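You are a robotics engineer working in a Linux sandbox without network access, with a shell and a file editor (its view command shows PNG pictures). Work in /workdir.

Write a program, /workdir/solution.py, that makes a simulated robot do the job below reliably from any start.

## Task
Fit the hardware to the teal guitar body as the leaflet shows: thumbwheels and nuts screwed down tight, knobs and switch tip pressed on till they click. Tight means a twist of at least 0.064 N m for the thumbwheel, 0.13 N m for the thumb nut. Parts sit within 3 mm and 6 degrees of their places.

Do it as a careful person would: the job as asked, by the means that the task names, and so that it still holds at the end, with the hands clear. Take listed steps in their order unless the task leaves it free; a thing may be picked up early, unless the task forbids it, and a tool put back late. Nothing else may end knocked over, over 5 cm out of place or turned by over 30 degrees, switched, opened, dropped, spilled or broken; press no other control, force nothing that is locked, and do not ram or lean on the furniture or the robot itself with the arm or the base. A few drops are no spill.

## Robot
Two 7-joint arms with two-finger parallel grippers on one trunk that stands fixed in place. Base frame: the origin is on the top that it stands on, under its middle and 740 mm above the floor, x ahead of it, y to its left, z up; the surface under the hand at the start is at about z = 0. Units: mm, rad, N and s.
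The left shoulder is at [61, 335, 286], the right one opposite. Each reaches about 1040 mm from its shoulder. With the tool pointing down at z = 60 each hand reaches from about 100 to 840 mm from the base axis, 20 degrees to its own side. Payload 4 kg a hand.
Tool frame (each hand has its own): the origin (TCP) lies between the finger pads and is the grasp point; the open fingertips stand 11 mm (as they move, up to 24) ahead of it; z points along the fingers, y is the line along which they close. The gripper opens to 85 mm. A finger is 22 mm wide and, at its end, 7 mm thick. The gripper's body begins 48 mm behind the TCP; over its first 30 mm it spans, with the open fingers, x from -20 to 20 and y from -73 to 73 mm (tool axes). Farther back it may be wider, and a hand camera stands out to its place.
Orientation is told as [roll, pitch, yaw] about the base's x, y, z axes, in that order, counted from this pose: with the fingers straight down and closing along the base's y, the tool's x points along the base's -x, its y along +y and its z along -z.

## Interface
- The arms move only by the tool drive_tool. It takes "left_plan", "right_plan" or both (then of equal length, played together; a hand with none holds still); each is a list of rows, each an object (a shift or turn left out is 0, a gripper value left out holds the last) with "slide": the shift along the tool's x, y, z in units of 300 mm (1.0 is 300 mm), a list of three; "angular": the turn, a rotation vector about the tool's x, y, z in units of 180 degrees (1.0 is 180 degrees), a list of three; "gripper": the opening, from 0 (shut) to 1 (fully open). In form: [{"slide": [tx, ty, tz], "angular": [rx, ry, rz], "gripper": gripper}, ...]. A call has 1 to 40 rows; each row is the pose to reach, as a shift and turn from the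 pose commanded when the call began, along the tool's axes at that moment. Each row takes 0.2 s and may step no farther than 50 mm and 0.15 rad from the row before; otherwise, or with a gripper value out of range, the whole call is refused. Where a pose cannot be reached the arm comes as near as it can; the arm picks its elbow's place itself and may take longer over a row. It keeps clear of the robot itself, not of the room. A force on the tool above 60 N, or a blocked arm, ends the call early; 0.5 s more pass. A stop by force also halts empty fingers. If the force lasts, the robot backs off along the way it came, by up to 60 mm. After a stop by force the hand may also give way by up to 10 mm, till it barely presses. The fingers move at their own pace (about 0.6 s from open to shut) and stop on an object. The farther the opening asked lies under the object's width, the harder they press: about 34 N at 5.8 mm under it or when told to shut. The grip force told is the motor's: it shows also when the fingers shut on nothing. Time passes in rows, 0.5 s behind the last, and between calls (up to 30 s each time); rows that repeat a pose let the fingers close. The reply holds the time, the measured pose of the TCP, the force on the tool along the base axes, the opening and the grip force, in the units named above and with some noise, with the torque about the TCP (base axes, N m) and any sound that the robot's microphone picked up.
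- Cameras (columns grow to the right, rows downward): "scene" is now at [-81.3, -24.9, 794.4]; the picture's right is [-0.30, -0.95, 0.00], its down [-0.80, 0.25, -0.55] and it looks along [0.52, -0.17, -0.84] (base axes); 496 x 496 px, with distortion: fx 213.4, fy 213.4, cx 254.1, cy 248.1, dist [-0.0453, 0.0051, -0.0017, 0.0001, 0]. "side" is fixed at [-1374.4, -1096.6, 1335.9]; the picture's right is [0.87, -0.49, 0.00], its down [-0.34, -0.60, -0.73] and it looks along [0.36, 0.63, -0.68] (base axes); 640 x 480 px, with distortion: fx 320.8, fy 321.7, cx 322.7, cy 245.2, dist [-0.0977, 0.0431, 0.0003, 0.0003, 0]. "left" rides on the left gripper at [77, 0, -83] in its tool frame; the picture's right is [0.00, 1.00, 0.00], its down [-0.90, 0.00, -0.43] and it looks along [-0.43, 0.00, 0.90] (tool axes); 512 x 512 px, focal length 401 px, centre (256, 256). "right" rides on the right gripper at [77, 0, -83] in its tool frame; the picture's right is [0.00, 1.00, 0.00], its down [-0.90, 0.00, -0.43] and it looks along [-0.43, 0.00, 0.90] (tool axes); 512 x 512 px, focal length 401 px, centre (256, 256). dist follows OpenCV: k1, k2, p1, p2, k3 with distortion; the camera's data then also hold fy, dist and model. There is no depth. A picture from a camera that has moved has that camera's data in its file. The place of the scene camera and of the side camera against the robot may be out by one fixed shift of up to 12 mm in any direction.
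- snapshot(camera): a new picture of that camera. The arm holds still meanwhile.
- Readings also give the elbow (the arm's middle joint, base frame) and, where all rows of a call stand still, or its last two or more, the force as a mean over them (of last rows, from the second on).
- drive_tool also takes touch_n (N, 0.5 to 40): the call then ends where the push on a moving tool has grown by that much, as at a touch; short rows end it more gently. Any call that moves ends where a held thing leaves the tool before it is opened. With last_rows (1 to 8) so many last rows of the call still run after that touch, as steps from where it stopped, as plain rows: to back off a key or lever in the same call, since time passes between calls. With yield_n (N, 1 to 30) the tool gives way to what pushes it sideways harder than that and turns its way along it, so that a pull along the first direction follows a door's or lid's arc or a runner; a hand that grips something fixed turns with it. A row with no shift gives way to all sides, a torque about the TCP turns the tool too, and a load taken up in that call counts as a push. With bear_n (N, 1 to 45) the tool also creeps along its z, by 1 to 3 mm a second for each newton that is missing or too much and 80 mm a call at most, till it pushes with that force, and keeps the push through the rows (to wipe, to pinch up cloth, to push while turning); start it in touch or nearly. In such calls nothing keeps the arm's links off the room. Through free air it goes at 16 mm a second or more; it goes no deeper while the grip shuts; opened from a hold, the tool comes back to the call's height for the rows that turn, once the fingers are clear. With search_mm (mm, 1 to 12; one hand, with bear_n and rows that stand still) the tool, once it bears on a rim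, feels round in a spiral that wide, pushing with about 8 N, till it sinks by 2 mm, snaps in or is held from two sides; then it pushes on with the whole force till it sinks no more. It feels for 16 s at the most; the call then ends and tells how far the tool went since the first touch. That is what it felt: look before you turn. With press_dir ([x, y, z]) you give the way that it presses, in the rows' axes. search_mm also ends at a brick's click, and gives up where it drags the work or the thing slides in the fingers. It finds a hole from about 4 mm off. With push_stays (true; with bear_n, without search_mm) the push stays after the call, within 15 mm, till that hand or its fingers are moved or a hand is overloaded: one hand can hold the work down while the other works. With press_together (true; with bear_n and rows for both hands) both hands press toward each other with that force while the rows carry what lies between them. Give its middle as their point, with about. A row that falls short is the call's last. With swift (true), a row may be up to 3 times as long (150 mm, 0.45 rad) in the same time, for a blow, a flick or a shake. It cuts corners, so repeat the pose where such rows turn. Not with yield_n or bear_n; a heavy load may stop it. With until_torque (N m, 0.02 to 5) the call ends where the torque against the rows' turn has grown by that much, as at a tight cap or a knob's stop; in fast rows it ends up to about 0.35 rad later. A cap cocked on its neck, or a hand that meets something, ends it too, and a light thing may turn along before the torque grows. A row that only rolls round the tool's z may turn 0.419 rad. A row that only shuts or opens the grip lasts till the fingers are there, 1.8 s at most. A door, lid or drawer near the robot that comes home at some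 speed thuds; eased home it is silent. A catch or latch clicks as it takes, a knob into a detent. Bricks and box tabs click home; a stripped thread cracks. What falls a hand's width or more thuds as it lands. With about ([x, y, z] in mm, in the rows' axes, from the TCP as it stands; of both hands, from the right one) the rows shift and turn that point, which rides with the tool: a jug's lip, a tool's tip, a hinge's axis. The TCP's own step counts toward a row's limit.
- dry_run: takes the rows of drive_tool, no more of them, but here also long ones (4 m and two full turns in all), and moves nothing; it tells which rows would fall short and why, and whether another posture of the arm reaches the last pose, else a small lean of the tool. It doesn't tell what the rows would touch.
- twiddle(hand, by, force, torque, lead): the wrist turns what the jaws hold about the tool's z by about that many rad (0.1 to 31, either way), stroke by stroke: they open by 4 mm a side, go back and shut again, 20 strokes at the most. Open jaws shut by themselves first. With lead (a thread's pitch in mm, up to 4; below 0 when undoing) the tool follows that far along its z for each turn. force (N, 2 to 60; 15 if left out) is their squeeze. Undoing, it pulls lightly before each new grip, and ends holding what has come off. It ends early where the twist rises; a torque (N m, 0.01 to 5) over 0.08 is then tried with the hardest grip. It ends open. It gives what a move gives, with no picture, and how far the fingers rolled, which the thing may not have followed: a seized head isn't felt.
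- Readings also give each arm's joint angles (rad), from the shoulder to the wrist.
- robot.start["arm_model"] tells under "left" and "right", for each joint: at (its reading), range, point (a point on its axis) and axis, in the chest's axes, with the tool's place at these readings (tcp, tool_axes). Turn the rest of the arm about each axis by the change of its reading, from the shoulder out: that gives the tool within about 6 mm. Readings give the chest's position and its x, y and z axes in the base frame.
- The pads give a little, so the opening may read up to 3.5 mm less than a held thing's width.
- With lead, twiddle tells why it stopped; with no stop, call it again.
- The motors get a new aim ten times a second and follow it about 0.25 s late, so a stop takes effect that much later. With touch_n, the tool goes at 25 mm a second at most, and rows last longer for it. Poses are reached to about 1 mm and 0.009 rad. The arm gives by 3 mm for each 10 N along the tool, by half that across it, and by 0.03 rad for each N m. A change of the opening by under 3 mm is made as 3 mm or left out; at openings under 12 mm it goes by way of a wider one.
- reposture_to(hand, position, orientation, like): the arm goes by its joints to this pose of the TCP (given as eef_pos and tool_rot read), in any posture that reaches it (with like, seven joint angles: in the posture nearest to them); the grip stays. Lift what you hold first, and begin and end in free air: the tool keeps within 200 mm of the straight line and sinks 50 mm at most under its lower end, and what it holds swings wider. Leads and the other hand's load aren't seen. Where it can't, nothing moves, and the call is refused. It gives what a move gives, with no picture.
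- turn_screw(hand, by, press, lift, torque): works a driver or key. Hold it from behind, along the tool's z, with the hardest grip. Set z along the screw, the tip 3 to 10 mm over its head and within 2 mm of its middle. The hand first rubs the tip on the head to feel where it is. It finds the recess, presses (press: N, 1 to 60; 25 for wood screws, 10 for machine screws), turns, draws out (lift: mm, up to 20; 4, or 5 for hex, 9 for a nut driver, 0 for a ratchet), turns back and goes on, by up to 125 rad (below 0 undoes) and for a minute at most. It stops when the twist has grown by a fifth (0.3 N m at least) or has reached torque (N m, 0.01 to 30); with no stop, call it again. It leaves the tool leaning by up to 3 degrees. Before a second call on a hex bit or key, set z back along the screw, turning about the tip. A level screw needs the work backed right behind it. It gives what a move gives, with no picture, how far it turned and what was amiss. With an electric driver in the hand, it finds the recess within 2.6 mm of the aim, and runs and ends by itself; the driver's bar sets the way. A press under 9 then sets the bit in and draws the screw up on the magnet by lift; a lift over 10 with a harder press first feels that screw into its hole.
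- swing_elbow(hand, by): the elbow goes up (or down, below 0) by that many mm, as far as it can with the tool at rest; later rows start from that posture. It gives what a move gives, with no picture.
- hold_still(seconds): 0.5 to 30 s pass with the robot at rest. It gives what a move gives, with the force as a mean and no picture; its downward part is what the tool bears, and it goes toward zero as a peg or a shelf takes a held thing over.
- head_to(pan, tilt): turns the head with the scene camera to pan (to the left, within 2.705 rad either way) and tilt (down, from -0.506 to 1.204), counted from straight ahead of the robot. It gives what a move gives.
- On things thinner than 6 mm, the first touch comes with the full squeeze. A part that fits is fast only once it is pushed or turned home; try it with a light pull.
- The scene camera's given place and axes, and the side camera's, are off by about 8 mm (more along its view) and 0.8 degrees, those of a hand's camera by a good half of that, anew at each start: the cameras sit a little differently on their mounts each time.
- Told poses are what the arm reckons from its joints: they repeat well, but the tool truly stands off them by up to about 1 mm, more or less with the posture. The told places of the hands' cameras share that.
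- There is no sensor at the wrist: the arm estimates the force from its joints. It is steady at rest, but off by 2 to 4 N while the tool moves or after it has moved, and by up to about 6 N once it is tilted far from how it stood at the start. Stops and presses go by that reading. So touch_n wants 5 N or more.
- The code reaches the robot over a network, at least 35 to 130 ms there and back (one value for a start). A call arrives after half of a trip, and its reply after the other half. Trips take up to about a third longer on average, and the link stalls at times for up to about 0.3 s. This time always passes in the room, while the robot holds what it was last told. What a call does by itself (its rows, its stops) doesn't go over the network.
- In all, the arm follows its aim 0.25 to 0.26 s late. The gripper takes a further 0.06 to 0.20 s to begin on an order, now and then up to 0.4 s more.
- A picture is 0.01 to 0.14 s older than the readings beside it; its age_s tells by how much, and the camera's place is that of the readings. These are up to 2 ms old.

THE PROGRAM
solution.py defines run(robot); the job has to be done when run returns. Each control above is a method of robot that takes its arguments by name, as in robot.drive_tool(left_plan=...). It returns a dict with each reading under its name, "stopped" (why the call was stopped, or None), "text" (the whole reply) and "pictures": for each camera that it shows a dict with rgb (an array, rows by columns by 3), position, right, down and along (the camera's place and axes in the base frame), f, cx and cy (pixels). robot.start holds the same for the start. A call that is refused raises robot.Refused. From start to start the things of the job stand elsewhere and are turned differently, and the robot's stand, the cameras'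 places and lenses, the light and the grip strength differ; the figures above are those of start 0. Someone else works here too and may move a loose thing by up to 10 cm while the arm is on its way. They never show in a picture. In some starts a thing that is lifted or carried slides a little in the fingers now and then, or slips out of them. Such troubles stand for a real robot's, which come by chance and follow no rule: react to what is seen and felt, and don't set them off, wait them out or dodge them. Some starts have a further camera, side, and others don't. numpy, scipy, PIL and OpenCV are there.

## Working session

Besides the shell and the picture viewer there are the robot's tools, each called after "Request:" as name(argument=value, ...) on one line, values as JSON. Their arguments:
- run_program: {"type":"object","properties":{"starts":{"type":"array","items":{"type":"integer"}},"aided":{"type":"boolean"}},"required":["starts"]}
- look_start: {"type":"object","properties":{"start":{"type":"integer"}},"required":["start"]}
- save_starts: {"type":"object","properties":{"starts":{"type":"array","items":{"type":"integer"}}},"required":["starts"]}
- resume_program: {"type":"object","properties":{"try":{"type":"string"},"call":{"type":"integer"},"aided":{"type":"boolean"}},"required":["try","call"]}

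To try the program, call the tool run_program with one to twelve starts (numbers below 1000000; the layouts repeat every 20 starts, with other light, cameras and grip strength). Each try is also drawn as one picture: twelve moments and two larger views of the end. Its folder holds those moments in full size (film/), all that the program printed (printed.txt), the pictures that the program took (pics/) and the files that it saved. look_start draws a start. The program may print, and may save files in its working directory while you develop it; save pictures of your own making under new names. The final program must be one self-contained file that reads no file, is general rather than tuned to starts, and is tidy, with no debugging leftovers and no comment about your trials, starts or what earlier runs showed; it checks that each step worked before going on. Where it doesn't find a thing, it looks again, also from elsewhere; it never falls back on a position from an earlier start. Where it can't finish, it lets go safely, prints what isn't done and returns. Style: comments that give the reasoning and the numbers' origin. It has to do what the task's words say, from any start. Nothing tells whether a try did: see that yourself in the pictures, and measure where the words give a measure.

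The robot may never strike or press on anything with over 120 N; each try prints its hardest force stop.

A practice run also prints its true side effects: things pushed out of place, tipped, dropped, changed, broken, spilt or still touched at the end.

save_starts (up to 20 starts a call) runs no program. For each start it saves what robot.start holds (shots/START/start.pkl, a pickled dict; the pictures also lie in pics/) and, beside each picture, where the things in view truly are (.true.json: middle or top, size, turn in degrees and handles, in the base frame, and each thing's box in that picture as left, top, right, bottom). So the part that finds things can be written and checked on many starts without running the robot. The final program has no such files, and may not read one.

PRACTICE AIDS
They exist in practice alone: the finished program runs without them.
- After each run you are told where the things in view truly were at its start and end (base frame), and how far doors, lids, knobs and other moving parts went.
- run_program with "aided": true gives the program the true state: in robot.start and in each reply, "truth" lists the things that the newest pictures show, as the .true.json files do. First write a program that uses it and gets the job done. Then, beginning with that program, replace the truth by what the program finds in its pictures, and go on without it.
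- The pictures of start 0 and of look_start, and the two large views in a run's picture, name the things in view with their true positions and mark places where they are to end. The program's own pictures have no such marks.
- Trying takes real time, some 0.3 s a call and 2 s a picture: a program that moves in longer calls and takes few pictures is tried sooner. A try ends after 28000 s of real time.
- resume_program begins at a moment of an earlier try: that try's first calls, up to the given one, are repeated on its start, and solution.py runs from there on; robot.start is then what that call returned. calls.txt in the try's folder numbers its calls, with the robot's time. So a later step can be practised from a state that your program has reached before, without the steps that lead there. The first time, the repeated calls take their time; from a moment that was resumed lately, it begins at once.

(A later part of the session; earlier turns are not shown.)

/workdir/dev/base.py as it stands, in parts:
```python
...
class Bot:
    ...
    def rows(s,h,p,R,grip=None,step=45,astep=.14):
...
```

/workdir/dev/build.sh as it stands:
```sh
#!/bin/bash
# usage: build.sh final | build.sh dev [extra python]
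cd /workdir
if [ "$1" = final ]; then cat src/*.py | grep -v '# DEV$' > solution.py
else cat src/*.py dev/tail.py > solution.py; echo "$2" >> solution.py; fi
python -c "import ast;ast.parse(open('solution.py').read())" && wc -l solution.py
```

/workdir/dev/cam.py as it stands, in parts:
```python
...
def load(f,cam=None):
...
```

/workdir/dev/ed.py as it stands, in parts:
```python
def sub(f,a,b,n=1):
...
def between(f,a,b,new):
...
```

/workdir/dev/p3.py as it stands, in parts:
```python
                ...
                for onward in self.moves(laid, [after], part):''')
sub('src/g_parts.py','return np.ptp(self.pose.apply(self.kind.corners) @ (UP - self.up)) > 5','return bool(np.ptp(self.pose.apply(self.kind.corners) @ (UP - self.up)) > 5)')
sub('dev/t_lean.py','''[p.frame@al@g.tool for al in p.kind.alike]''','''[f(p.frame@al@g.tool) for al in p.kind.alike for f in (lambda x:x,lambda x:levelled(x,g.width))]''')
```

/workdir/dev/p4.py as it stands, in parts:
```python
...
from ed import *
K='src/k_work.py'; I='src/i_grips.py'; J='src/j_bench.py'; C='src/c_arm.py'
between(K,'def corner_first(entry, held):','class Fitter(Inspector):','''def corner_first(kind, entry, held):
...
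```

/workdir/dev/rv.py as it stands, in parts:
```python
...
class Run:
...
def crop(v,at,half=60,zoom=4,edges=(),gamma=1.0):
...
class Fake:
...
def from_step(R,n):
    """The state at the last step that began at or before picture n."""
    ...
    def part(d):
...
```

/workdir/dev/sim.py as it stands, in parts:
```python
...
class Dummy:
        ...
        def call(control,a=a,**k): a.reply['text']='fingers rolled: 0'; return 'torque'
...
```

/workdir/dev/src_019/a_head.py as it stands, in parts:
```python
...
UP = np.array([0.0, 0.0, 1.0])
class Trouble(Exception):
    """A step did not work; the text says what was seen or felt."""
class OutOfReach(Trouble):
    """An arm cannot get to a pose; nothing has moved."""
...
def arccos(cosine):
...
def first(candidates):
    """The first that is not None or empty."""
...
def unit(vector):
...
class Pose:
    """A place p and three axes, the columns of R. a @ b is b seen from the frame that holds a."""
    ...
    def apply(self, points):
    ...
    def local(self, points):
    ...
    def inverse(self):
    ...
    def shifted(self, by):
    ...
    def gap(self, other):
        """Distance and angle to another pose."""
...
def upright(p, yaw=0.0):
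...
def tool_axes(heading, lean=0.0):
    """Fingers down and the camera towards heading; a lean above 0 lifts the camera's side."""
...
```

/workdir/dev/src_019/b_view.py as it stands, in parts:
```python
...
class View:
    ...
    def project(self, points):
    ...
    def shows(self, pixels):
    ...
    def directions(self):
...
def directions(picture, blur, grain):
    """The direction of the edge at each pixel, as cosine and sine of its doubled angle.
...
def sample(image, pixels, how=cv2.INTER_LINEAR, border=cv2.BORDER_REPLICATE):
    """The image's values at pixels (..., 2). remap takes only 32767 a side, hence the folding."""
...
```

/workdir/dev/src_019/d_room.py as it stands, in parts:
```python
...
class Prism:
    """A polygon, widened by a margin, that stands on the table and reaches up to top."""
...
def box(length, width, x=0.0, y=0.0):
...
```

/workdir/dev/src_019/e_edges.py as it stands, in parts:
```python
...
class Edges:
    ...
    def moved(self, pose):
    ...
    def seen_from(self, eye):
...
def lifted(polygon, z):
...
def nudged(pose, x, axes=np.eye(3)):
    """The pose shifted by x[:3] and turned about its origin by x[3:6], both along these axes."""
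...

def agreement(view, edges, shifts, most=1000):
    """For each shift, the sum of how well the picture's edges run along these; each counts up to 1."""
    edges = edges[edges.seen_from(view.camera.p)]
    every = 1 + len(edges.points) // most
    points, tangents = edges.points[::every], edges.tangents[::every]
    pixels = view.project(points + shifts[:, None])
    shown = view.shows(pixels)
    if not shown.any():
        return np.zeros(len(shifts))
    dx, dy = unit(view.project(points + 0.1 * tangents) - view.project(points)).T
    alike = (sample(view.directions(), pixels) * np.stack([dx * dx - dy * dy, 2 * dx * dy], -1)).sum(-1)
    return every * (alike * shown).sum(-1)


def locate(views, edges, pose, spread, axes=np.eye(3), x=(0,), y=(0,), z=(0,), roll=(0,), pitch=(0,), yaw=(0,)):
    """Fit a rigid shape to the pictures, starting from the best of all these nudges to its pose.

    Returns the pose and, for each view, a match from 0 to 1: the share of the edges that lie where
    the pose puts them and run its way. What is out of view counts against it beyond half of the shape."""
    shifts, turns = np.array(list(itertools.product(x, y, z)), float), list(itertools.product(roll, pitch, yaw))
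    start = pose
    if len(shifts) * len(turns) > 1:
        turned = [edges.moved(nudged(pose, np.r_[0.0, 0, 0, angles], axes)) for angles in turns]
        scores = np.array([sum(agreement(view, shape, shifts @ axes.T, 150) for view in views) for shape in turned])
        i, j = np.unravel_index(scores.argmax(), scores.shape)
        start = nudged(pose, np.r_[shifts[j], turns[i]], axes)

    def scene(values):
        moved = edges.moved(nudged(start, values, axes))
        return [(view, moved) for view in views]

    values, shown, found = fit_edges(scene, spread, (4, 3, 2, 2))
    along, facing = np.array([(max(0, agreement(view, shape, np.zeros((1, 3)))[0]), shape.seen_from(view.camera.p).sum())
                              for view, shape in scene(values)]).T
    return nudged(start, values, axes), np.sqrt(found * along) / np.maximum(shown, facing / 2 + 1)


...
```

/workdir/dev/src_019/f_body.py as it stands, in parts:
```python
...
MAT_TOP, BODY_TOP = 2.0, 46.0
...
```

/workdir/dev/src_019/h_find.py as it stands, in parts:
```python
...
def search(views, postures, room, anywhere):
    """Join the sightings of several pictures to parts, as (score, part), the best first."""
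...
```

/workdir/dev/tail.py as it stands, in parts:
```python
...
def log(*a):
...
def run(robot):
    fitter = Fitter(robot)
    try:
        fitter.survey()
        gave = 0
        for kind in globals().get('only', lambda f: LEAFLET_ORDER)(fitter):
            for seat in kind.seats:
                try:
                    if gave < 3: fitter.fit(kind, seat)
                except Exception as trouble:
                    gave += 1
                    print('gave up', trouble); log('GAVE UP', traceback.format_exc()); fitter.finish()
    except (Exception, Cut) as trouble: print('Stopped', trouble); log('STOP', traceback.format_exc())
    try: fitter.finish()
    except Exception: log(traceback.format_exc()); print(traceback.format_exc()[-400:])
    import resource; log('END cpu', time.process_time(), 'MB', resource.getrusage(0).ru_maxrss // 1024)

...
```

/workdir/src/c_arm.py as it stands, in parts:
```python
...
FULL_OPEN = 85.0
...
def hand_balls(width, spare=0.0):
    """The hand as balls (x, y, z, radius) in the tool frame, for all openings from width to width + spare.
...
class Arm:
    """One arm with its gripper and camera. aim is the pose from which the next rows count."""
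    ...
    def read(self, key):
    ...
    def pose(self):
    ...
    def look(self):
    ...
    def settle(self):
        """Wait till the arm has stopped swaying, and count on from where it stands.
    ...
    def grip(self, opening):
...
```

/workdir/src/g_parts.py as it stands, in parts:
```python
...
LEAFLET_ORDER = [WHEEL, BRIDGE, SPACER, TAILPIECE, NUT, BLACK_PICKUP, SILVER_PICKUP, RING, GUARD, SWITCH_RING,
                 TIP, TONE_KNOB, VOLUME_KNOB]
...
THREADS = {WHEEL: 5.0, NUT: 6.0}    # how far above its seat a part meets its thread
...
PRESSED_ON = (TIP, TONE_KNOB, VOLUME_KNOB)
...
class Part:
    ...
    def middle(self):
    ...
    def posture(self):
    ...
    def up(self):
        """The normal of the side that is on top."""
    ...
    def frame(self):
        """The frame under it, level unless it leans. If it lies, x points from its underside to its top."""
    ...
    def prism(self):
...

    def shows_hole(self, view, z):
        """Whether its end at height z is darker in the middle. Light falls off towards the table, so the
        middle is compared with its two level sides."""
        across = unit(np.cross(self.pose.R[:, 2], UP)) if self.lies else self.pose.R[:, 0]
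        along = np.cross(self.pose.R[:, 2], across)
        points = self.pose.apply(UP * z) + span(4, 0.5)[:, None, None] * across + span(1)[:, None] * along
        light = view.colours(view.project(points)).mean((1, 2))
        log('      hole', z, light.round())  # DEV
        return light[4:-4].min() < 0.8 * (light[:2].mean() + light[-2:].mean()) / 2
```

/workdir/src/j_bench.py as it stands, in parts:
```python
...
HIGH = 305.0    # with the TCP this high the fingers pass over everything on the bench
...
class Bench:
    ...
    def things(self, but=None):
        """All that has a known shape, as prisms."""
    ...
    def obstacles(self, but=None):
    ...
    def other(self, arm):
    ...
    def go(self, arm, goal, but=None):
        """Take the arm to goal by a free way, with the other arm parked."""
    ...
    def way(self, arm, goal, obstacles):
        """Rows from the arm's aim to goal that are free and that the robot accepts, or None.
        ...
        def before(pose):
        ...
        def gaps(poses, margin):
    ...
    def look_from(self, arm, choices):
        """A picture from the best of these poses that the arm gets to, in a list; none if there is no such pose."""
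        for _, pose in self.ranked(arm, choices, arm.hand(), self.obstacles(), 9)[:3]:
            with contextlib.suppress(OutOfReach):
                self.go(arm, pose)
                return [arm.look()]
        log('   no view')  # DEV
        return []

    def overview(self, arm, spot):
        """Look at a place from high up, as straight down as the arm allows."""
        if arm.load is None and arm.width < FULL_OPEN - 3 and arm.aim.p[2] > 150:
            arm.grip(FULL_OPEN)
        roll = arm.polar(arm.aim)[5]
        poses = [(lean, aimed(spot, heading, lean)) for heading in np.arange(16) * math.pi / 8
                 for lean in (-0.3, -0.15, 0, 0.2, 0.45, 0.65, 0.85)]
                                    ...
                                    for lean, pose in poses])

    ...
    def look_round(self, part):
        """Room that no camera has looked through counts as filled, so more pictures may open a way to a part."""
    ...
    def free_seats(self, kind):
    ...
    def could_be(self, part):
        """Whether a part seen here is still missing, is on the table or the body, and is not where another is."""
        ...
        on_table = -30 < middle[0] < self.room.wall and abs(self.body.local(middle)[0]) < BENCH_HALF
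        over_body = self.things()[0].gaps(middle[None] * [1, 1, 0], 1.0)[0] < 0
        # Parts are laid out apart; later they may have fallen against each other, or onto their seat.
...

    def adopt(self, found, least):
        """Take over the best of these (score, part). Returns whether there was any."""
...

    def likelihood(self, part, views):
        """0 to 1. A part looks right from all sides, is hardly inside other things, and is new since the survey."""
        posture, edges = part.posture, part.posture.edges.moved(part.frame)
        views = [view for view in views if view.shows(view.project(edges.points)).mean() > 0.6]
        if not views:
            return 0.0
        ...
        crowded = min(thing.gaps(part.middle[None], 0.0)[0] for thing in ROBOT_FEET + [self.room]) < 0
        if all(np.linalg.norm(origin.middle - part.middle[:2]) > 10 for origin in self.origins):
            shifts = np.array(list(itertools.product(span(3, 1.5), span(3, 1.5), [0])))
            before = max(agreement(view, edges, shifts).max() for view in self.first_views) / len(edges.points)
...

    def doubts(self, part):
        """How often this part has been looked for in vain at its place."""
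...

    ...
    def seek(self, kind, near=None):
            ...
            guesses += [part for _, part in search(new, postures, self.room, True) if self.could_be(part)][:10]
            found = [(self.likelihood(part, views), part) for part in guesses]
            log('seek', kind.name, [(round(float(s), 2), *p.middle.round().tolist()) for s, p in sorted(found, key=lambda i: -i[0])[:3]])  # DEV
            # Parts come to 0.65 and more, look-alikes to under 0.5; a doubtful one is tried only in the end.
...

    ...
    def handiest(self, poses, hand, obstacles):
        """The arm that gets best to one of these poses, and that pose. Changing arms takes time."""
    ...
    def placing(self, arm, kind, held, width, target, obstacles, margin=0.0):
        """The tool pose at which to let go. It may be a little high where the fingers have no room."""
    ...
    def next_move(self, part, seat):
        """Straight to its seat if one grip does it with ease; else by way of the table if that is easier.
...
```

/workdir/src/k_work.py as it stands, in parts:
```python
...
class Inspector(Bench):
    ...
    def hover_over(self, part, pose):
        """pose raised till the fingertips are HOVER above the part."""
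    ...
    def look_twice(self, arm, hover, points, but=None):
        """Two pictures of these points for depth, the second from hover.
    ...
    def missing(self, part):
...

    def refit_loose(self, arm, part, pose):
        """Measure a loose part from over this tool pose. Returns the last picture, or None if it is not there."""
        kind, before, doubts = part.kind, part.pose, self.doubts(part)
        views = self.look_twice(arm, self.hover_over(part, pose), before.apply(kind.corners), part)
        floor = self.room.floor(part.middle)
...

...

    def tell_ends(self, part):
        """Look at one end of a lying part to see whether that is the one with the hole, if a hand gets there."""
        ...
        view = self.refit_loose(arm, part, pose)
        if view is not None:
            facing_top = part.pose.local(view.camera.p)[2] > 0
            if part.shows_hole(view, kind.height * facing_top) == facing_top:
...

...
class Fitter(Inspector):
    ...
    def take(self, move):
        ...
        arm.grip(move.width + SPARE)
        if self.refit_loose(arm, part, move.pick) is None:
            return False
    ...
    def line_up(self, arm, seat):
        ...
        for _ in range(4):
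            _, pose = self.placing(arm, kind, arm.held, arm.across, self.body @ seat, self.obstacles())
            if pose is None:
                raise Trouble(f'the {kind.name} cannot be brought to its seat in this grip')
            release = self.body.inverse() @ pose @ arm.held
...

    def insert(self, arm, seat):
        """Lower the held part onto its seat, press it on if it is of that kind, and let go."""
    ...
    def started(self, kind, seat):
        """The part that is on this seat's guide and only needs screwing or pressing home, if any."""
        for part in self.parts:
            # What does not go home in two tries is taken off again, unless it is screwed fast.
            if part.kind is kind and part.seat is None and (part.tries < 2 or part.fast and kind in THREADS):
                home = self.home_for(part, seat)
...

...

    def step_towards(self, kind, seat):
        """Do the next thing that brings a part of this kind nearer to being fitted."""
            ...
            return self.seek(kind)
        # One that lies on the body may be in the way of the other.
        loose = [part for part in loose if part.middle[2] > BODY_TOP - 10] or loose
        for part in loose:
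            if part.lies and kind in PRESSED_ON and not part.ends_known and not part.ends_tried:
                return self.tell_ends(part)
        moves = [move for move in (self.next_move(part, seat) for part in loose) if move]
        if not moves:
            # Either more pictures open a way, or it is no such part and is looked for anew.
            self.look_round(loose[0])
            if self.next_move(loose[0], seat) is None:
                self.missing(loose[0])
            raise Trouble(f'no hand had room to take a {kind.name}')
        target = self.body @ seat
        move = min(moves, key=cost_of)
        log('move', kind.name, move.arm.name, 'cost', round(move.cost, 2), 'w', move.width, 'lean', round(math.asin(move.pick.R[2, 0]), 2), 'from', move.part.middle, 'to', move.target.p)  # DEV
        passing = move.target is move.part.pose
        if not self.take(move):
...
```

View /workdir/dev/v/m.png

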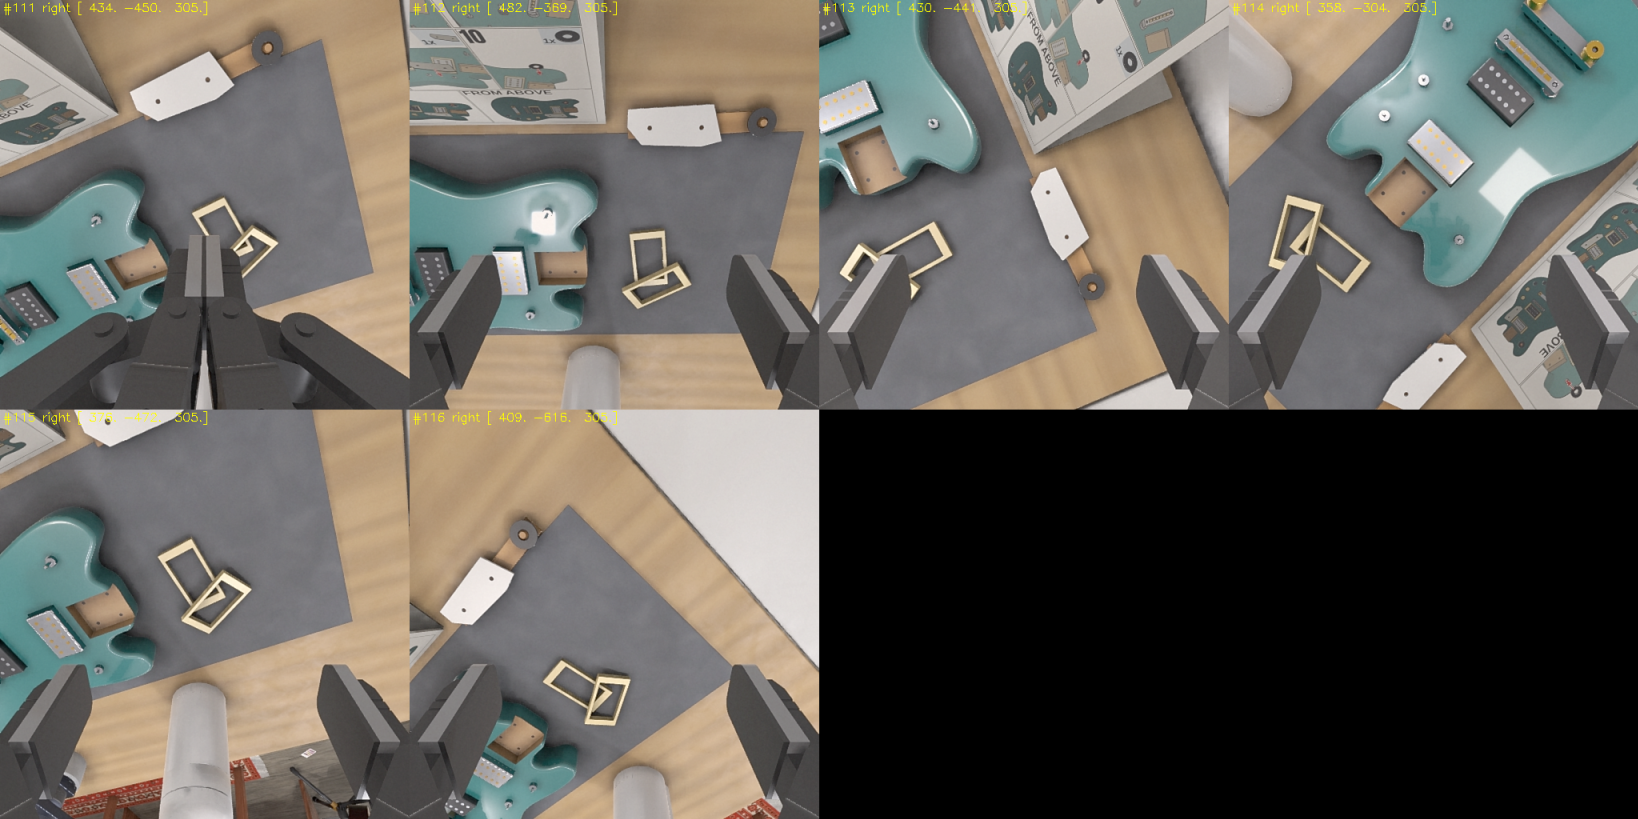

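```bash
cd /workdir; cat > dev/p5.py <<'EOF'
import sys; sys.path.insert(0,'/workdir/dev')
from ed import *
K='src/k_work.py'; I='src/i_grips.py'; J='src/j_bench.py'; C='src/c_arm.py'; E='src/e_edges.py'
sub(J,'''        if arm.load is None and arm.width < FULL_OPEN - 3 and arm.aim.p[2] > 150:
            arm.grip(FULL_OPEN)
''','')
sub(J,'''                self.go(arm, pose)
                return [arm.look()]
''','''                self.go(arm, pose)
                if arm.load is None and arm.width < FULL_OPEN - 3 and pose.p[2] > HIGH - 1:
                    arm.grip(FULL_OPEN)
                return [arm.look()]
''')
between(E,'def agreement(view, edges, shifts, most=1000):','def locate(','''def alignment(view, points, tangents):
    """How well the picture's edges run along these tangents, summed over the last axis; each counts up to 1."""
    pixels = view.project(points)
    dx, dy = np.moveaxis(unit(view.project(points + 0.1 * tangents) - pixels), -1, 0)
    alike = (sample(view.directions(), pixels) * np.stack([dx * dx - dy * dy, 2 * dx * dy], -1)).sum(-1)
    return (alike * view.shows(pixels)).sum(-1)


def roam(views, edges, pose, spread):
    """A random search over all six freedoms that narrows down on its best tries. Returns the best pose."""
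    random, edges = np.random.default_rng(0), edges[::1 + len(edges.points) // 70]
    tries = random.normal(0, spread, (3000, 6))
    for _ in range(9):
        axes = np.swapaxes(Rotation.from_rotvec(tries[:, 3:]).as_matrix() @ pose.R, 1, 2)
        points = edges.points @ axes + pose.p + tries[:, None, :3]
        best = tries[np.argsort(-sum(alignment(view, points, edges.tangents @ axes) for view in views))[:40]]
        # New tries scatter round the best ones as these do round their mean.
        scatter = random.multivariate_normal(np.zeros(6), np.cov(best.T) / 4, 600)
        tries = np.vstack([best, random.choice(best, 600) + scatter])
    return nudged(pose, best[0])


def agreement(view, edges, shifts, most=1000):
    """For each shift, the sum of how well the picture's edges run along these; each counts up to 1."""
    edges = edges[edges.seen_from(view.camera.p)]
    every = 1 + len(edges.points) // most
    points, tangents = edges.points[::every], edges.tangents[::every]
    pixels = view.project(points + shifts[:, None])
    shown = view.shows(pixels)
    if not shown.any():
        return np.zeros(len(shifts))
    dx, dy = unit(view.project(points + 0.1 * tangents) - view.project(points)).T
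    alike = (sample(view.directions(), pixels) * np.stack([dx * dx - dy * dy, 2 * dx * dy], -1)).sum(-1)
    return every * (alike * shown).sum(-1)


''')
between(J,'''        over_body = self.things()[0]''','''    def adopt(''','''        # It is high up over the body and low away from it; at the body's side it may lean on that.
        apart = self.things()[0].gaps(middle[None] * [1, 1, 0], 1.0)[0]
        borne = middle[2] > 30 if apart < 0 else middle[2] < 30 or apart < kind.radius and middle[2] < 55
        # Parts are laid out apart; later they may have fallen across each other, or onto their seat.
        core = middle + 0.8 * (part.pose.apply(kind.corners) - middle)
        taken = any(math.dist(other.middle[:2], middle[:2]) < 3 + other.kind.half[0] / 2 if self.origins else
                    other.prism().gaps(np.vstack([core, middle]) * [1, 1, 0], 0.01).min() < 0 for other in self.parts)
        on_seat = any(np.linalg.norm((self.body.local(middle) - seat.p)[:2]) < 7 for seat in self.free_seats(kind))
        return (on_table and borne and (on_seat or not taken) and self.doubts(part) < 2
                and len(kind.seats) > sum(other.kind is kind for other in self.parts))

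''')
EOF
python dev/p5.py
cat > dev/t_roam.py <<'EOF'
import sys; sys.path.insert(0,'/workdir/dev')
from rv import *
ims=[]
for name,n,ns in (('019_start50',108,[111,112]),('019_start50',108,[111,112,113,114,115,116]),('019_start48',119,[125,126]),('019_start51',149,[155,156])):
    R=Run(name); b=from_step(R,n); kind=b.kind
    gone=[p for p in b.parts if p.kind is kind and p.seat is None]; gone=max(gone,key=lambda p:p.middle[2]-p.middle[1]/100); b.parts.remove(gone)
    V=[R[k] for k in ns]; postures=[(po,fl) for po in kind.postures for fl in (1,b.body.p[2])]
    G=[p for _,p in search(V,postures,b.room,True) if b.could_be(p)][:10]
    F=sorted([(b.likelihood(p,V),p) for p in G],key=lambda i:-i[0])
    print(name,ns,'was',gone.middle,np.degrees(Rotation.from_matrix(gone.pose.R).as_euler('xyz')))
    for s,p in F[:4]:
        t=time.time(); po=p.posture; top=Pose(UP*po.height); W=[v for v in V if v.shows(v.project(p.frame.apply(po.edges.points))).mean()>.6][:4]
        fr=roam(W,po.edges.moved(top.inverse()),p.frame@top,[6,6,9,.2,.2,.1])@top.inverse()
        q=Part(kind,fr@po.offset); t1=time.time()-t; s2=b.likelihood(q,V)
        print('  ',round(s,2),p.middle,'->',round(s2,2),q.middle,np.degrees(Rotation.from_matrix(q.pose.R).as_euler('xyz')),len(W),round(t1,1),b.could_be(q))
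        if p is F[0][1]: ims+= [cv2.resize(crop(v,q.middle,70,3,[kind.edges.moved(q.pose),kind.edges.moved(p.pose)[::4]],.7),(400,400)) for v in (W[0],W[-1])]
cv2.imwrite('/workdir/dev/v/m.png',np.vstack([np.hstack(ims[k:k+4]) for k in range(0,len(ims),4)]))
EOF
python dev/t_roam.py
```

```text
019_start50 [111, 112] was [ 362.56 -550.53    6.  ] [ 0.    0.   39.19]
   0.56 [ 237.89 -429.65    5.44] -> 0.58 [ 245.29 -429.74   16.83] [ 1.47 -5.64 33.12] 1 0.1 True
   0.27 [ 166.33 -250.99   50.5 ] -> 0.29 [ 173.21 -251.4    56.86] [  8.61  -0.91 -11.4 ] 1 0.1 False
   0.25 [ 115.57 -239.71    4.99] -> 0.26 [ 143.05 -245.92   28.89] [-0.   0.  -4.2] 1 0.1 True
   0.18 [ 115.88 -480.76    5.01] -> 0.3 [ 133.96 -472.77    6.41] [ 11.36 -39.19  -4.94] 1 0.1 True
019_start50 [111, 112, 113, 114, 115, 116] was [ 362.56 -550.53    6.  ] [ 0.    0.   39.19]
   0.76 [ 238.6  -428.78    6.47] -> 0.87 [ 238.71 -429.56    8.95] [ 1.3  -6.69 30.24] 3 0.2 True
   0.28 [ 321.12 -623.71    2.53] -> 0.27 [ 316.54 -622.43    7.27] [17.2  19.76 91.49] 3 0.2 True
   0.27 [ 363.99 -661.54    5.06] -> 0.28 [ 367.94 -660.88   15.91] [26.18 -8.96 84.51] 1 0.1 True
   0.26 [ 226.95 -661.78    5.17] -> 0.31 [ 231.46 -662.58   16.11] [ 1.11 16.55 90.88] 1 0.1 True
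019_start48 [125, 126] was [343.69 -86.84  55.55] [  6.9    0.27 -89.38]
   0.8 [343.83 -86.93  51.99] -> 0.86 [343.79 -86.48  55.47] [-7.27 -5.17 91.11] 2 0.2 True
   0.42 [343.72 -62.98  51.63] -> 0.88 [343.78 -86.67  55.07] [-7.5  -2.22 90.84] 2 0.2 True
019_start51 [155, 156] was [ 278.58 -119.61   56.32] [-14.69  -3.54 -87.43]
   0.88 [ 277.8  -119.59   49.64] -> 0.9 [ 278.02 -119.23   58.11] [-23.61  -1.63 -88.16] 2 0.2 True
   0.54 [ 277.42 -118.51   47.72] -> 0.56 [ 277.5  -119.25   56.55] [-174.21   -3.6   -92.32] 2 0.2 True
   0.49 [ 277.32 -110.12   48.21] -> 0.5 [ 276.9  -108.38   60.76] [-175.95   16.44   91.72] 2 0.2 True
   0.35 [266.65 -92.14  47.37] -> 0.45 [ 277.7  -100.77   49.33] [-163.79  -45.96  -89.07] 2 0.2 True
```

View /workdir/dev/v/m.png

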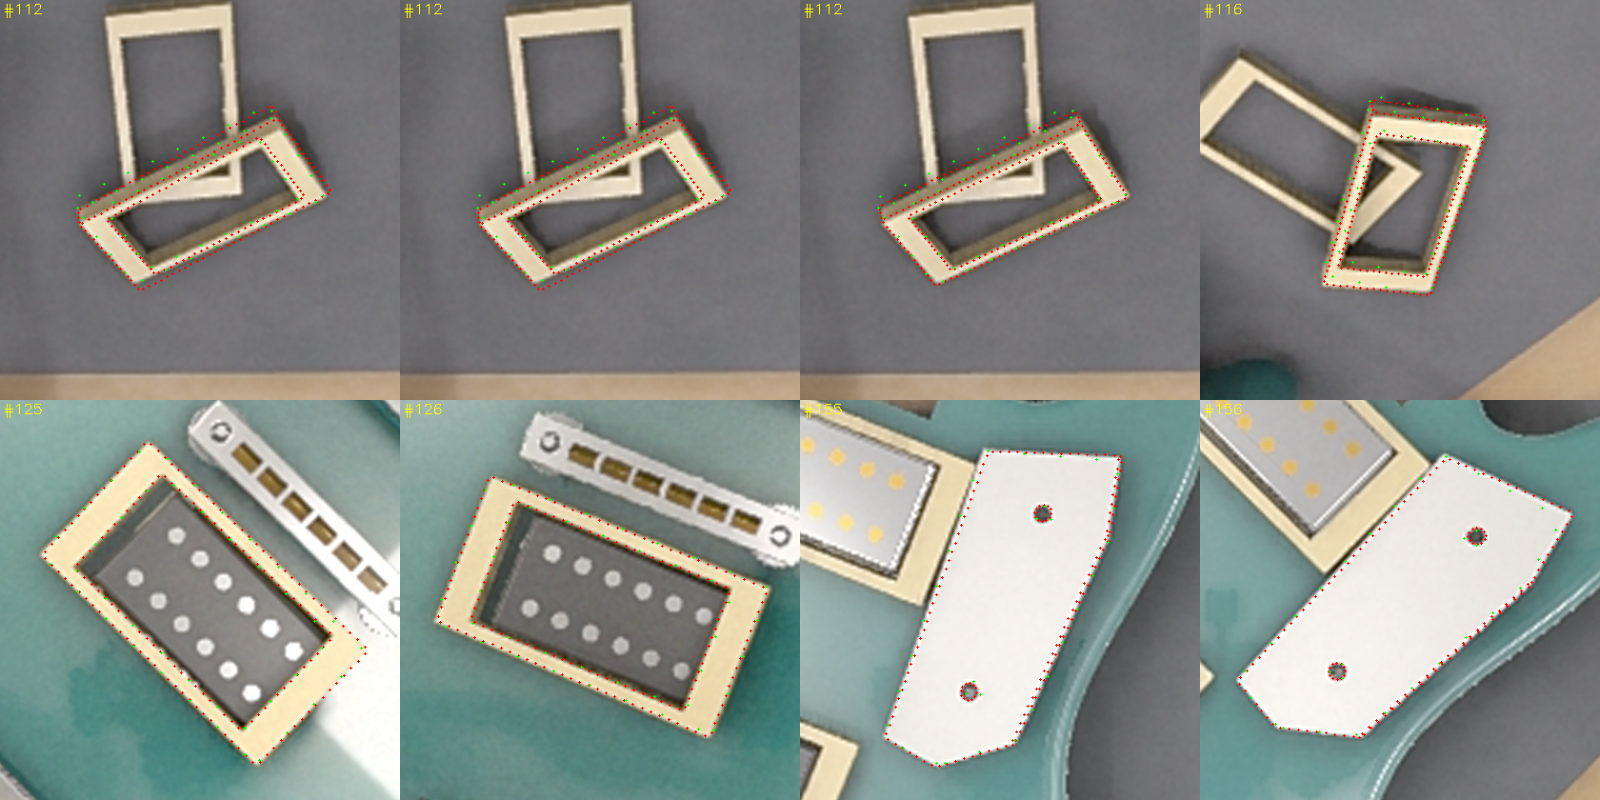

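```bash
cd /workdir; cat > dev/p6.py <<'EOF'
import sys; sys.path.insert(0,'/workdir/dev')
from ed import *
K='src/k_work.py'; I='src/i_grips.py'; J='src/j_bench.py'; C='src/c_arm.py'; E='src/e_edges.py'; G='src/g_parts.py'
between(E,'def alignment(view, points, tangents):','def locate(','''def alignment(view, points, tangents):
    """How well the picture's edges run along these tangents, summed over the last axis; each counts up to 1."""
    pixels = view.project(points)
    shown = view.shows(pixels)
    if not shown.any():
        return shown.sum(-1)
    dx, dy = np.moveaxis(unit(view.project(points + 0.1 * tangents) - pixels), -1, 0)
    cosine, sine = np.moveaxis(sample(view.directions(), pixels), -1, 0)
    return ((cosine * (dx * dx - dy * dy) + sine * 2 * dx * dy) * shown).sum(-1)


def agreement(view, edges, shifts, most=1000):
    """For each shift, the alignment of the edges that face the camera, estimated from at most so many points."""
    edges = edges[edges.seen_from(view.camera.p)]
    every = 1 + len(edges.points) // most
    return every * alignment(view, edges.points[::every] + shifts[:, None], edges.tangents[::every])


def roam(views, edges, pose, spread):
    """A random search over all six freedoms that narrows down on its best tries. Returns the best pose."""
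    random, edges = np.random.default_rng(0), edges[::1 + len(edges.points) // 70]
    tries = random.normal(0, spread, (3000, 6))
    for _ in range(9):
        axes = np.swapaxes(Rotation.from_rotvec(tries[:, 3:]).as_matrix() @ pose.R, 1, 2)
        points = edges.points @ axes + pose.p + tries[:, None, :3]
        best = tries[np.argsort(-sum(alignment(view, points, edges.tangents @ axes) for view in views))[:40]]
        # New tries scatter round the best ones half as widely as these do round their mean.
        scatter = random.multivariate_normal(np.zeros(6), np.cov(best.T) / 4, 600)
        tries = np.vstack([best, random.choice(best, 600) + scatter])
    return nudged(pose, best[0])


''')
sub(G,'''    def shows_hole(self, view, z):''','''    def showing(self, views):
        """Those of the pictures that have most of its top in view."""
        points = self.frame.apply(self.posture.edges.points)
        return [view for view in views if view.shows(view.project(points)).mean() > 0.6]

    def tilted(self, views):
        """A like part at the height and tilt near its own that fits these pictures best."""
        top = Pose(UP * self.posture.height)
        pose = roam(views, self.posture.edges.moved(top.inverse()), self.frame @ top, [6, 6, 9, 0.22, 0.22, 0.1])
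        return Part(self.kind, pose @ top.inverse() @ self.posture.offset)

    def shows_hole(self, view, z):''')
sub(J,'''        posture, edges = part.posture, part.posture.edges.moved(part.frame)
        views = [view for view in views if view.shows(view.project(edges.points)).mean() > 0.6]
''','''        posture, edges, views = part.posture, part.posture.edges.moved(part.frame), part.showing(views)
''')
sub(J,'''        if all(np.linalg.norm(origin.middle - part.middle[:2]) > 10 for origin in self.origins):
''','''        if self.displaced(part):
''')
sub(J,'''    def doubts(self, part):''','''    def displaced(self, part):
        return all(math.dist(origin.middle, part.middle[:2]) > 10 for origin in self.origins)

    def doubts(self, part):''')
sub(J,'''            found = [(self.likelihood(part, views), part) for part in guesses]
''','''            found = sorted(((self.likelihood(part, views), part) for part in guesses), key=lambda item: -item[0])
            # It may also lean or lie on something. Any shape fits better with so much freedom, hence the 0.1.
            leaning = [part.tilted(part.showing(views)) for _, part in found[:6] if len(part.showing(views)) > 1]
            found += [(self.likelihood(part, views) - 0.1, part) for part in leaning]
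''')
sub(J,"*p.middle.round().tolist()) for s, p","*p.middle.round().tolist(), round(np.degrees(arccos(p.pose.R[2, 2])))) for s, p")

sub(K,'''    def refit_loose(self, arm, part, pose):
        """Measure a loose part from over this tool pose. Returns the last picture, or None if it is not there."""''','''    def refit_loose(self, arm, part, hover):
        """Measure a loose part. Returns the picture from hover, or None if the part is not there."""''')
sub(K,'self.look_twice(arm, self.hover_over(part, pose), before.apply(kind.corners), part)','self.look_twice(arm, hover, before.apply(kind.corners), part)')
sub(K,'if self.refit_loose(arm, part, move.pick) is None:','if self.refit_loose(arm, part, self.hover_over(part, move.pick)) is None:')
between(K,'''    def tell_ends(self, part):''','''        if view is not None:
            facing_top''','''    def look_closely(self, part, headings):
        """refit_loose with the camera towards one of these headings; beside the body from higher up."""
        opening, place = min(2 * part.kind.radius + 30, FULL_OPEN), upright(part.middle, part.frame.yaw)
        poses = [self.hover_over(part, place @ Pose(R=tool_axes(heading, lean)) @ Pose(-UP * 24))
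                 for heading in headings for lean in (-0.25, 0)]
        for rise in (0, 30):
            with contextlib.suppress(OutOfReach):
                arm, hover = self.handiest([pose.shifted(rise * UP) for pose in poses], hand_balls(opening),
                                           self.obstacles(part))
                arm.grip(opening)
                return self.refit_loose(arm, part, hover)
        raise OutOfReach(f'neither hand gets over the {part.kind.name}')

    def tell_ends(self, part):
        """Look at one end of a lying part to see whether that is the one with the hole, if a hand gets there."""
        kind, part.ends_tried = part.kind, True
        view = self.look_closely(part, [end + skew for end in (0, math.pi) for skew in (0, -0.3, 0.3, -0.55, 0.55)])
''')
sub(K,'''            _, pose = self.placing(arm, kind, arm.held, arm.across, self.body @ seat, self.obstacles())
            if pose is None:
                raise Trouble(f'the {kind.name} cannot be brought''','''            # If need be the fingers do without their own margin of 1 mm; the obstacles keep theirs.
            pose = first(self.placing(arm, kind, arm.held, arm.across, self.body @ seat, self.obstacles(), margin).pose
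                         for margin in (0, -0.9))
            if pose is None:
                raise Trouble(f'the {kind.name} cannot be brought''')
sub(K,'''        for part in self.parts:
            # What does not go home in two tries is taken off again, unless it is screwed fast.
            if part.kind is kind and part.seat is None and (part.tries < 2 or part.fast and kind in THREADS):''','''        # What does not go home in so many tries is taken off again, unless it is screwed fast.
        most = 2 if kind in (*THREADS, *PRESSED_ON) else 1
        for part in self.parts:
            if part.kind is kind and part.seat is None and (part.tries < most or part.fast and kind in THREADS):''')
between(K,'''        # One that lies on the body may be in the way of the other.''','''        log('move', kind.name''','''        for part in loose:
            if part.lies and kind in PRESSED_ON and not part.ends_known and not part.ends_tried:
                return self.tell_ends(part)
        # One that lies on the body goes first, as it may be in the way; then one that has fallen, maybe on the other.
        on_body = [part for part in loose if part.middle[2] > BODY_TOP - 10]
        moves = first([move for move in (self.next_move(part, seat) for part in group) if move] for group in (
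            on_body, [part for part in loose if self.displaced(part) and part not in on_body],
            [part for part in loose if not self.displaced(part)]))
        if not moves:
            self.reconsider(loose[0])
            raise Trouble(f'no hand had room to take a {kind.name}')
        target = self.body @ seat
        move = min(moves, key=cost_of)
''')
sub(K,'''    def step_towards(self, kind, seat):''','''    def reconsider(self, part):
        """A part that no hand can take may be a look-alike or lie otherwise, or more pictures may open a way."""
        self.look_round(part)
        try:
            self.look_closely(part, np.arange(16) * math.pi / 8)
        except OutOfReach:
            self.missing(part)

    def step_towards(self, kind, seat):''')
EOF
python dev/p6.py; python dev/t_roam.py; python dev/t_lean.py
```

```text
019_start50 [111, 112] was [ 362.56 -550.53    6.  ] [ 0.    0.   39.19]
   0.56 [ 237.89 -429.65    5.44] -> 0.58 [ 245.29 -429.74   16.83] [ 1.47 -5.64 33.12] 1 0.1 True
   0.27 [ 166.33 -250.99   50.5 ] -> 0.29 [ 173.21 -251.4    56.86] [  8.61  -0.91 -11.4 ] 1 0.1 False
   0.25 [ 115.57 -239.71    4.99] -> 0.26 [ 143.05 -245.92   28.89] [-0.   0.  -4.2] 1 0.1 True
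   0.18 [ 115.88 -480.76    5.01] -> 0.3 [ 133.96 -472.77    6.41] [ 11.36 -39.19  -4.94] 1 0.1 True
019_start50 [111, 112, 113, 114, 115, 116] was [ 362.56 -550.53    6.  ] [ 0.    0.   39.19]
   0.76 [ 238.6  -428.78    6.47] -> 0.87 [ 238.71 -429.56    8.95] [ 1.3  -6.69 30.24] 3 0.2 True
   0.28 [ 321.12 -623.71    2.53] -> 0.27 [ 316.54 -622.43    7.27] [17.2  19.76 91.49] 3 0.2 True
   0.27 [ 363.99 -661.54    5.06] -> 0.28 [ 367.94 -660.88   15.91] [26.18 -8.96 84.51] 1 0.1 True
   0.26 [ 226.95 -661.78    5.17] -> 0.31 [ 231.46 -662.58   16.11] [ 1.11 16.55 90.88] 1 0.1 True
019_start48 [125, 126] was [343.69 -86.84  55.55] [  6.9    0.27 -89.38]
   0.8 [343.83 -86.93  51.99] -> 0.86 [343.79 -86.48  55.47] [-7.27 -5.17 91.11] 2 0.1 True
   0.42 [343.72 -62.98  51.63] -> 0.88 [343.78 -86.67  55.07] [-7.5  -2.22 90.84] 2 0.1 True
019_start51 [155, 156] was [ 278.58 -119.61   56.32] [-14.69  -3.54 -87.43]
   0.88 [ 277.8  -119.59   49.64] -> 0.9 [ 278.02 -119.23   58.11] [-23.61  -1.63 -88.16] 2 0.1 True
   0.54 [ 277.42 -118.51   47.72] -> 0.56 [ 277.5  -119.25   56.55] [-174.21   -3.6   -92.32] 2 0.1 True
   0.49 [ 277.32 -110.12   48.21] -> 0.5 [ 276.9  -108.38   60.76] [-175.95   16.44   91.72] 2 0.1 True
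   0.35 [266.65 -92.14  47.37] -> 0.45 [ 277.7  -100.77   49.33] [-163.79  -45.96  -89.07] 2 0.1 True
019_start48 pickup ring [343.69 -86.84  55.55] leans True [6.9  0.31 0.72] started False
    ('right', np.float64(2.9), 10.2, array([ 0.  , 40.9 , 28.69]), array([ 0.12,  0.01, -0.99]), array([240.  , 180.07,   2.  ])) 0.9
    127 [(np.float64(0.7), 'left', 10.2, [0.0, 41.0, 29.0]), (np.float64(0.7), 'right', 10.2, [0.0, -41.0, 29.0]), (np.float64(1.3), 'left', 10.2, [-1.0, 41.0, 30.0]), (np.float64(1.3), 'left', 10.2, [1.0, 41.0, 30.0]), (np.float64(1.3), 'right', 10.2, [-1.0, -41.0, 30.0])]
019_start50 pickup ring [ 294.45 -137.84   55.75] leans True [ 7.14 -0.12  0.39] started True
    ('right', np.float64(2.92), 10.2, array([-0.  , 43.83, 27.88]), array([ 0., -0., -1.]), array([204.  , 130.57,   2.  ])) 0.9
    115 [(np.float64(0.6), 'left', 10.2, [0.0, 41.0, 29.0]), (np.float64(0.7), 'right', 10.2, [0.0, -41.0, 29.0]), (np.float64(1.2), 'right', 10.2, [0.0, 41.0, 29.0]), (np.float64(1.3), 'left', 10.2, [-1.0, 41.0, 30.0]), (np.float64(1.3), 'left', 10.2, [1.0, 41.0, 30.0])]
019_start51 pickguard [ 278.58 -119.61   56.32] leans True [-14.61  -3.83   1.99] started False
    ('right', np.float64(4.86), 42.8, array([-30.38,  -3.6 ,  17.21]), array([ 0.  , -0.06, -1.  ]), array([252.  , 230.07,   2.  ])) 13.0
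    24 [(np.float64(2.7), 'left', 42.8, [-30.0, 1.0, 23.0]), (np.float64(2.7), 'right', 42.8, [-30.0, 1.0, 23.0]), (np.float64(3.1), 'left', 42.8, [-32.0, 1.0, 25.0]), (np.float64(3.4), 'right', 42.8, [-32.0, 1.0, 25.0]), (np.float64(3.5), 'left', 42.8, [-28.0, 1.0, 25.0])]
```

```bash
cd /workdir; cat >> dev/tail.py <<'EOF'

def slippery(f, first_chance=1.0, later_chance=0.35, limit=800):
    """Dev only: open the fingers at a random row of a carry, as a slip would; give up a seat after limit seconds."""
    key = int(abs(f.robot.start['left_eef_pos'][0]) * 10 + abs(f.robot.start['right_eef_pos'][1]) * 1000)
    rng = np.random.default_rng(key); S = dict(seat=None, t=0, drops=0, armed=False)
    step, take = f.step_towards, f.take
    def step_towards(kind, seat):
        if S['seat'] is not seat: S.update(seat=seat, t=_T[0], drops=0)
        if _T[0] - S['t'] > limit: raise RuntimeError('too long: ' + kind.name)
        return step(kind, seat)
    def take_(move):
        ok = take(move)
        S['armed'] = ok and move.target.p[2] > 25 and S['drops'] < 2 and rng.random() < (later_chance if S['drops'] else first_chance)
        return ok
    f.step_towards, f.take = step_towards, take_
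    for arm in f.arms:
        def drive(rows, opening=None, arm=arm, **o):
            if S['armed'] and arm.load is not None and len(rows) > 9 and not o:
                S['armed'] = False; S['drops'] += 1
                r = int(rng.integers(1, min(27, len(rows) - 4))); rows = rows[:r + 4]
                while arm.aim.gap(rows[-1])[1] > 2.8: rows = rows[:-1]; r = len(rows) - 4
                plan = arm.plan(rows)
                for row in plan[arm.name + '_plan'][r:]: row['gripper'] = min(1.0, (arm.across + 14) / 85)
                arm.call('drive_tool', **plan); arm.settle(); arm.grip(0); arm.settle()
                log('=== DROP', arm.load.kind.name, 'row', r, 'at', rows[r].p, 'now', arm.pose.p)
                return 'dropped'
            return Arm.drive(arm, rows, opening, **o)
        arm.drive = drive
    seek = f.seek
    def seek_(kind, near=None):
        try: return seek(kind, near)
        finally:
            f.arms[0].settle()
            for t in f.arms[0].reply.get('truth') or []:
                if kind.name.split()[-1] in str(t.get('name')): log('   truth', str({k: v for k, v in t.items() if k not in ('box', 'handles', 'size')})[:160])
    f.seek = seek_
    return key

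def halves(f):
    key = slippery(f)
    if np.random.default_rng(key + 1).random() < 0.42: return LEAFLET_ORDER[:5]
    things = f.things
    f.things = lambda but=None: things(but) + [Prism(f.body.apply(lifted(box(14, 88, -41), 0)), f.body.p[2] + 19, 0.7)]
    return LEAFLET_ORDER[5:]
EOF
sed -i 's/if gave < 3: fitter.fit(kind, seat)/if gave < 4: fitter.fit(kind, seat)/' dev/tail.py
python - <<'EOF'
import json,glob
f=glob.glob('/workdir/shots/0/pics/*right*.true.json')[0]
print(open(f).read()[:500])
EOF
cat dev/sim.py | head -50
```

```text
{"time_s": 0.0, "things": [{"name": "tailpiece spacer", "centre": [461.0, 319.0, 6.0], "size": [16.0, 16.0, 8.0], "yaw": -39.0, "tilt": 0, "foot_top_z": [2.0, 10.0]}, {"name": "guitar bridge", "centre": [140.0, 172.0, 7.0], "size": [14.0, 88.0, 13.0], "yaw": 22.0, "tilt": 0, "foot_top_z": [0.0, 13.0]}, {"name": "tailpiece", "centre": [505.0, 156.0, 8.0], "size": [18.0, 102.0, 12.0], "yaw": -102.0, "tilt": 0, "foot_top_z": [2.0, 14.0]}, {"name": "neck pickup", "centre": [247.0, -450.0, 13.0], "si
"""Offline job: planning and travel only."""
import sys; sys.path.insert(0,'/workdir/dev')
import rv, ds
from rv import *
LAY={0:'017_start20',1:'017_start21',2:'016_start22',3:'017_start23',5:'017_start25',6:'017_start26',7:'016_start27',9:'016_start29',10:'017_start30',11:'016_start31',12:'017_start32',13:'017_start33',14:'016_start34',15:'017_start35',16:'017_start36',17:'017_start37',19:'017_start39'}
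if os.path.exists('/workdir/dev/lay.json'): LAY.update({int(k):v for k,v in json.load(open('/workdir/dev/lay.json')).items()})
OUT=[]
def logger(*a): OUT.append(' '.join(str(round(float(x),2)) if isinstance(x,(float,np.floating)) else str(x) for x in a))
class Dummy:
    def __init__(s,arm): s.tool=arm.pose; s.camera=arm.pose@HAND_CAMERA
def fake(b,strict=8):
    b.truth={}
    for a in b.arms:
        def can_follow(rows,a=a):
            o=b.other(a); g=b.clearance(a,rows,a.hand(),o.rods(o.pose,o.read('elbow'))[:2]+COLUMNS[:1]*(a.name=='right')+COLUMNS[1:]*(a.name=='left'))
            if g[-1]<strict: logger('REFUSED goal',g[-1]); raise OutOfReach('goal')
            if g.min()<min(strict,g[0]-.5): logger('refused way',g.min()); return False
            return True
        def drive(rows,opening=None,a=a,**o):
            if opening==0 and getattr(b,'expect',None): opening=b.expect-1
            set_pose(a,rows[-1],opening if opening is None else min(opening,85)); a.rows=getattr(a,'rows',0)+len(rows)
            if 'bear_n' in o: a.heard_click=True
        def call(control,a=a,**k): a.reply['text']='fingers rolled: 0'; return 'torque'
        a.can_follow=can_follow; a.drive=drive; a.call=call; a.look=lambda a=a:Dummy(a); a.reply[a.name+'_contact_force']=[0,0,0]
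    def shut(arm,part,width,pick): b.expect=width; Fitter.shut(arm,part,width,pick); b.expect=None
    def refit_loose(arm,part,pose): return b.look_twice(arm,b.hover_over(part,pose),part.pose.apply(part.kind.corners),part)[-1]
    def tell_ends(part): 
        part.shows_hole=lambda v,z:z==0; Fitter.tell_ends(b,part)
    def look_round(part): raise Stop('no move')
    b.shut=shut; b.refit_loose=refit_loose; b.refit_held=lambda *a:None; b.refit_body=lambda *a:True; b.tell_ends=tell_ends; b.look_round=look_round
    return b
class Stop(Exception): pass
def setup():
    ds.log=logger; Part.measure=lambda *a:np.ones(2); ds.log_fit=lambda *a:None; ds.print=lambda *a:None
def summary():
    s=''
    for l in OUT:
        w=l.split()
        if w[0]=='move':
            i=w.index('cost'); s+=' %s%s%s'%(w[i-1][0],w[i+1][:3],'/%s'%w[i+5] if float(w[i+5]) else '')
        elif w[0]=='TROUBLE': s+=' [%s]'%l[8:60]
        elif 'by way of' in l: s+=' via'
        elif 'no view' in l: s+=' nv'
        elif w[0] in('REFUSED','refused'): s+=w[0][0]
    OUT.clear(); return s
def job(L):
    b=from_survey(Run(LAY[L])); setup(); fake(b); out=''; t0=time.process_time()
    b.plank=[]; ps=b.parts; b.parts=[]; b.origins=[]; b.adopt([(1,p) for p in ps],0); OUT.clear()
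    for kind in LEAFLET_ORDER:
        for seat in kind.seats:
```

```bash
cd /workdir; sed -i 's/def refit_loose(arm,part,pose): return b.look_twice(arm,b.hover_over(part,pose),/def refit_loose(arm,part,pose): return b.look_twice(arm,pose,/' dev/sim.py; echo '{"4":"019_start44","8":"019_start48","18":"019_start58"}' > dev/lay.json; nproc; time timeout 500 python dev/sim.py 4 8 11 18 2>&1 | cut -c1-400; sed -n 1,40p dev/sim2.py
```

```text
2
L4 cpu 15 rows 2862
    switch tip: l3.8/-0.3 r3.1/1.08 r1.3 (6s)
L8 cpu 31 rows 2607
    spacer: l2.7/-0.45 (1s)
    switch tip: r4.6 r3.5/0.96 r1.5/-0.15 (20s)
L11 cpu 30 rows 2569
    thumbwheel: l2.7/-0.6 (1s)
    thumb nut: absent (0s)
    bridge pickup: r3.1/-0.6 r0.6 (1s)
    pickguard: r2.8 (1s)
    switch tip:R [neither hand gets over the switch tip] r4.8/-0.45 r3.7/1.08 r1.3 (21s)
L18 cpu 34 rows 2758
    pickguard: r3.6/-0.15 (7s)
    switch tip: r4.6 r3.5/0.84 r1.3 (15s)
"""Offline: parts that have fallen near where they were picked."""
import sys; sys.path.insert(0,'/workdir/dev')
from sim import *
def job(L):
    rng=np.random.default_rng(L+int(os.environ.get('SEED',0)))
    b=from_survey(Run(LAY[L])); setup(); fake(b,3); out=''; t0=time.process_time()
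    b.plank=[]; ps=b.parts; b.parts=[]; b.origins=[]; b.adopt([(1,p) for p in ps],0); OUT.clear(); n=0
    for kind in LEAFLET_ORDER:
        for seat in kind.seats:
            t=time.process_time(); loose=[p for p in b.parts if p.kind is kind and p.seat is None]
            if not loose: continue
            p=loose[0]; post=kind.postures[rng.integers(len(kind.postures))]
            if len(kind.postures)>1 and post is kind.standing: post=kind.postures[-1]
            for _ in range(200):
                at=p.middle+rng.uniform(0,1)**2*(b.body.p-p.middle)+rng.normal(0,30,3)
                on=b.things()[0].gaps(at[None]*[1,1,0],1.)[0]<0
                pose=upright([*at[:2],b.body.p[2] if on else b.room.floor(at)],rng.uniform(0,6.28))@post.offset
                pts=np.vstack([pose.apply(kind.corners*s+UP*kind.height*(1-s)/2) for s in (1,.5,0)]); pts[:,2]=pts[:,2].min()+.5
                if min(o.gaps(pts,.01).min() for o in b.things(p)+ROBOT_FEET+[b.room])>0 and (b.things()[0].gaps(pts*[1,1,0],.01)<0).all()==on: break
            p.pose=pose; others=loose[1:]
            for o in others: o.tries=9
            b.next_move=lambda part,seat,p=p:Fitter.next_move(b,part,seat) if part is p else None
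            try: b.fit(kind,seat); res=''
            except (Trouble,Stop) as e: res=' FAILED %s'%e
            s=summary()+res; t=time.process_time()-t; n+=1
            if seat in b.free_seats(kind):
                p.pose=b.body@seat; p.home=p.seat=seat
                for a in b.arms: a.load=None; set_pose(a,a.parking())
            if res or '[' in s or t>30: out+='\n    %s %s %s local %s:%s (%.0fs)'%(kind.name,['stands','lies','inv'][[kind.standing,kind.lying,kind.inverted].index(post)],pose.p.round(),b.body.local(pose.p).round(),s[-150:],t)
    return 'L%d cpu %.0f n %d'%(L,time.process_time()-t0,n)+out
if __name__=='__main__':
    from multiprocessing import Pool
    for r in Pool(2,maxtasksperchild=1).imap(job,[int(a) for a in sys.argv[1:]] or sorted(LAY)): print(r,flush=True)
real	1m13.315s
user	2m1.758s
sys	0m1.981s
```

```bash
cd /workdir; cp solution.py dev/solution_019.py; dev/build.sh dev "CUT=4600
only=halves"
```

```text
2640 solution.py
```

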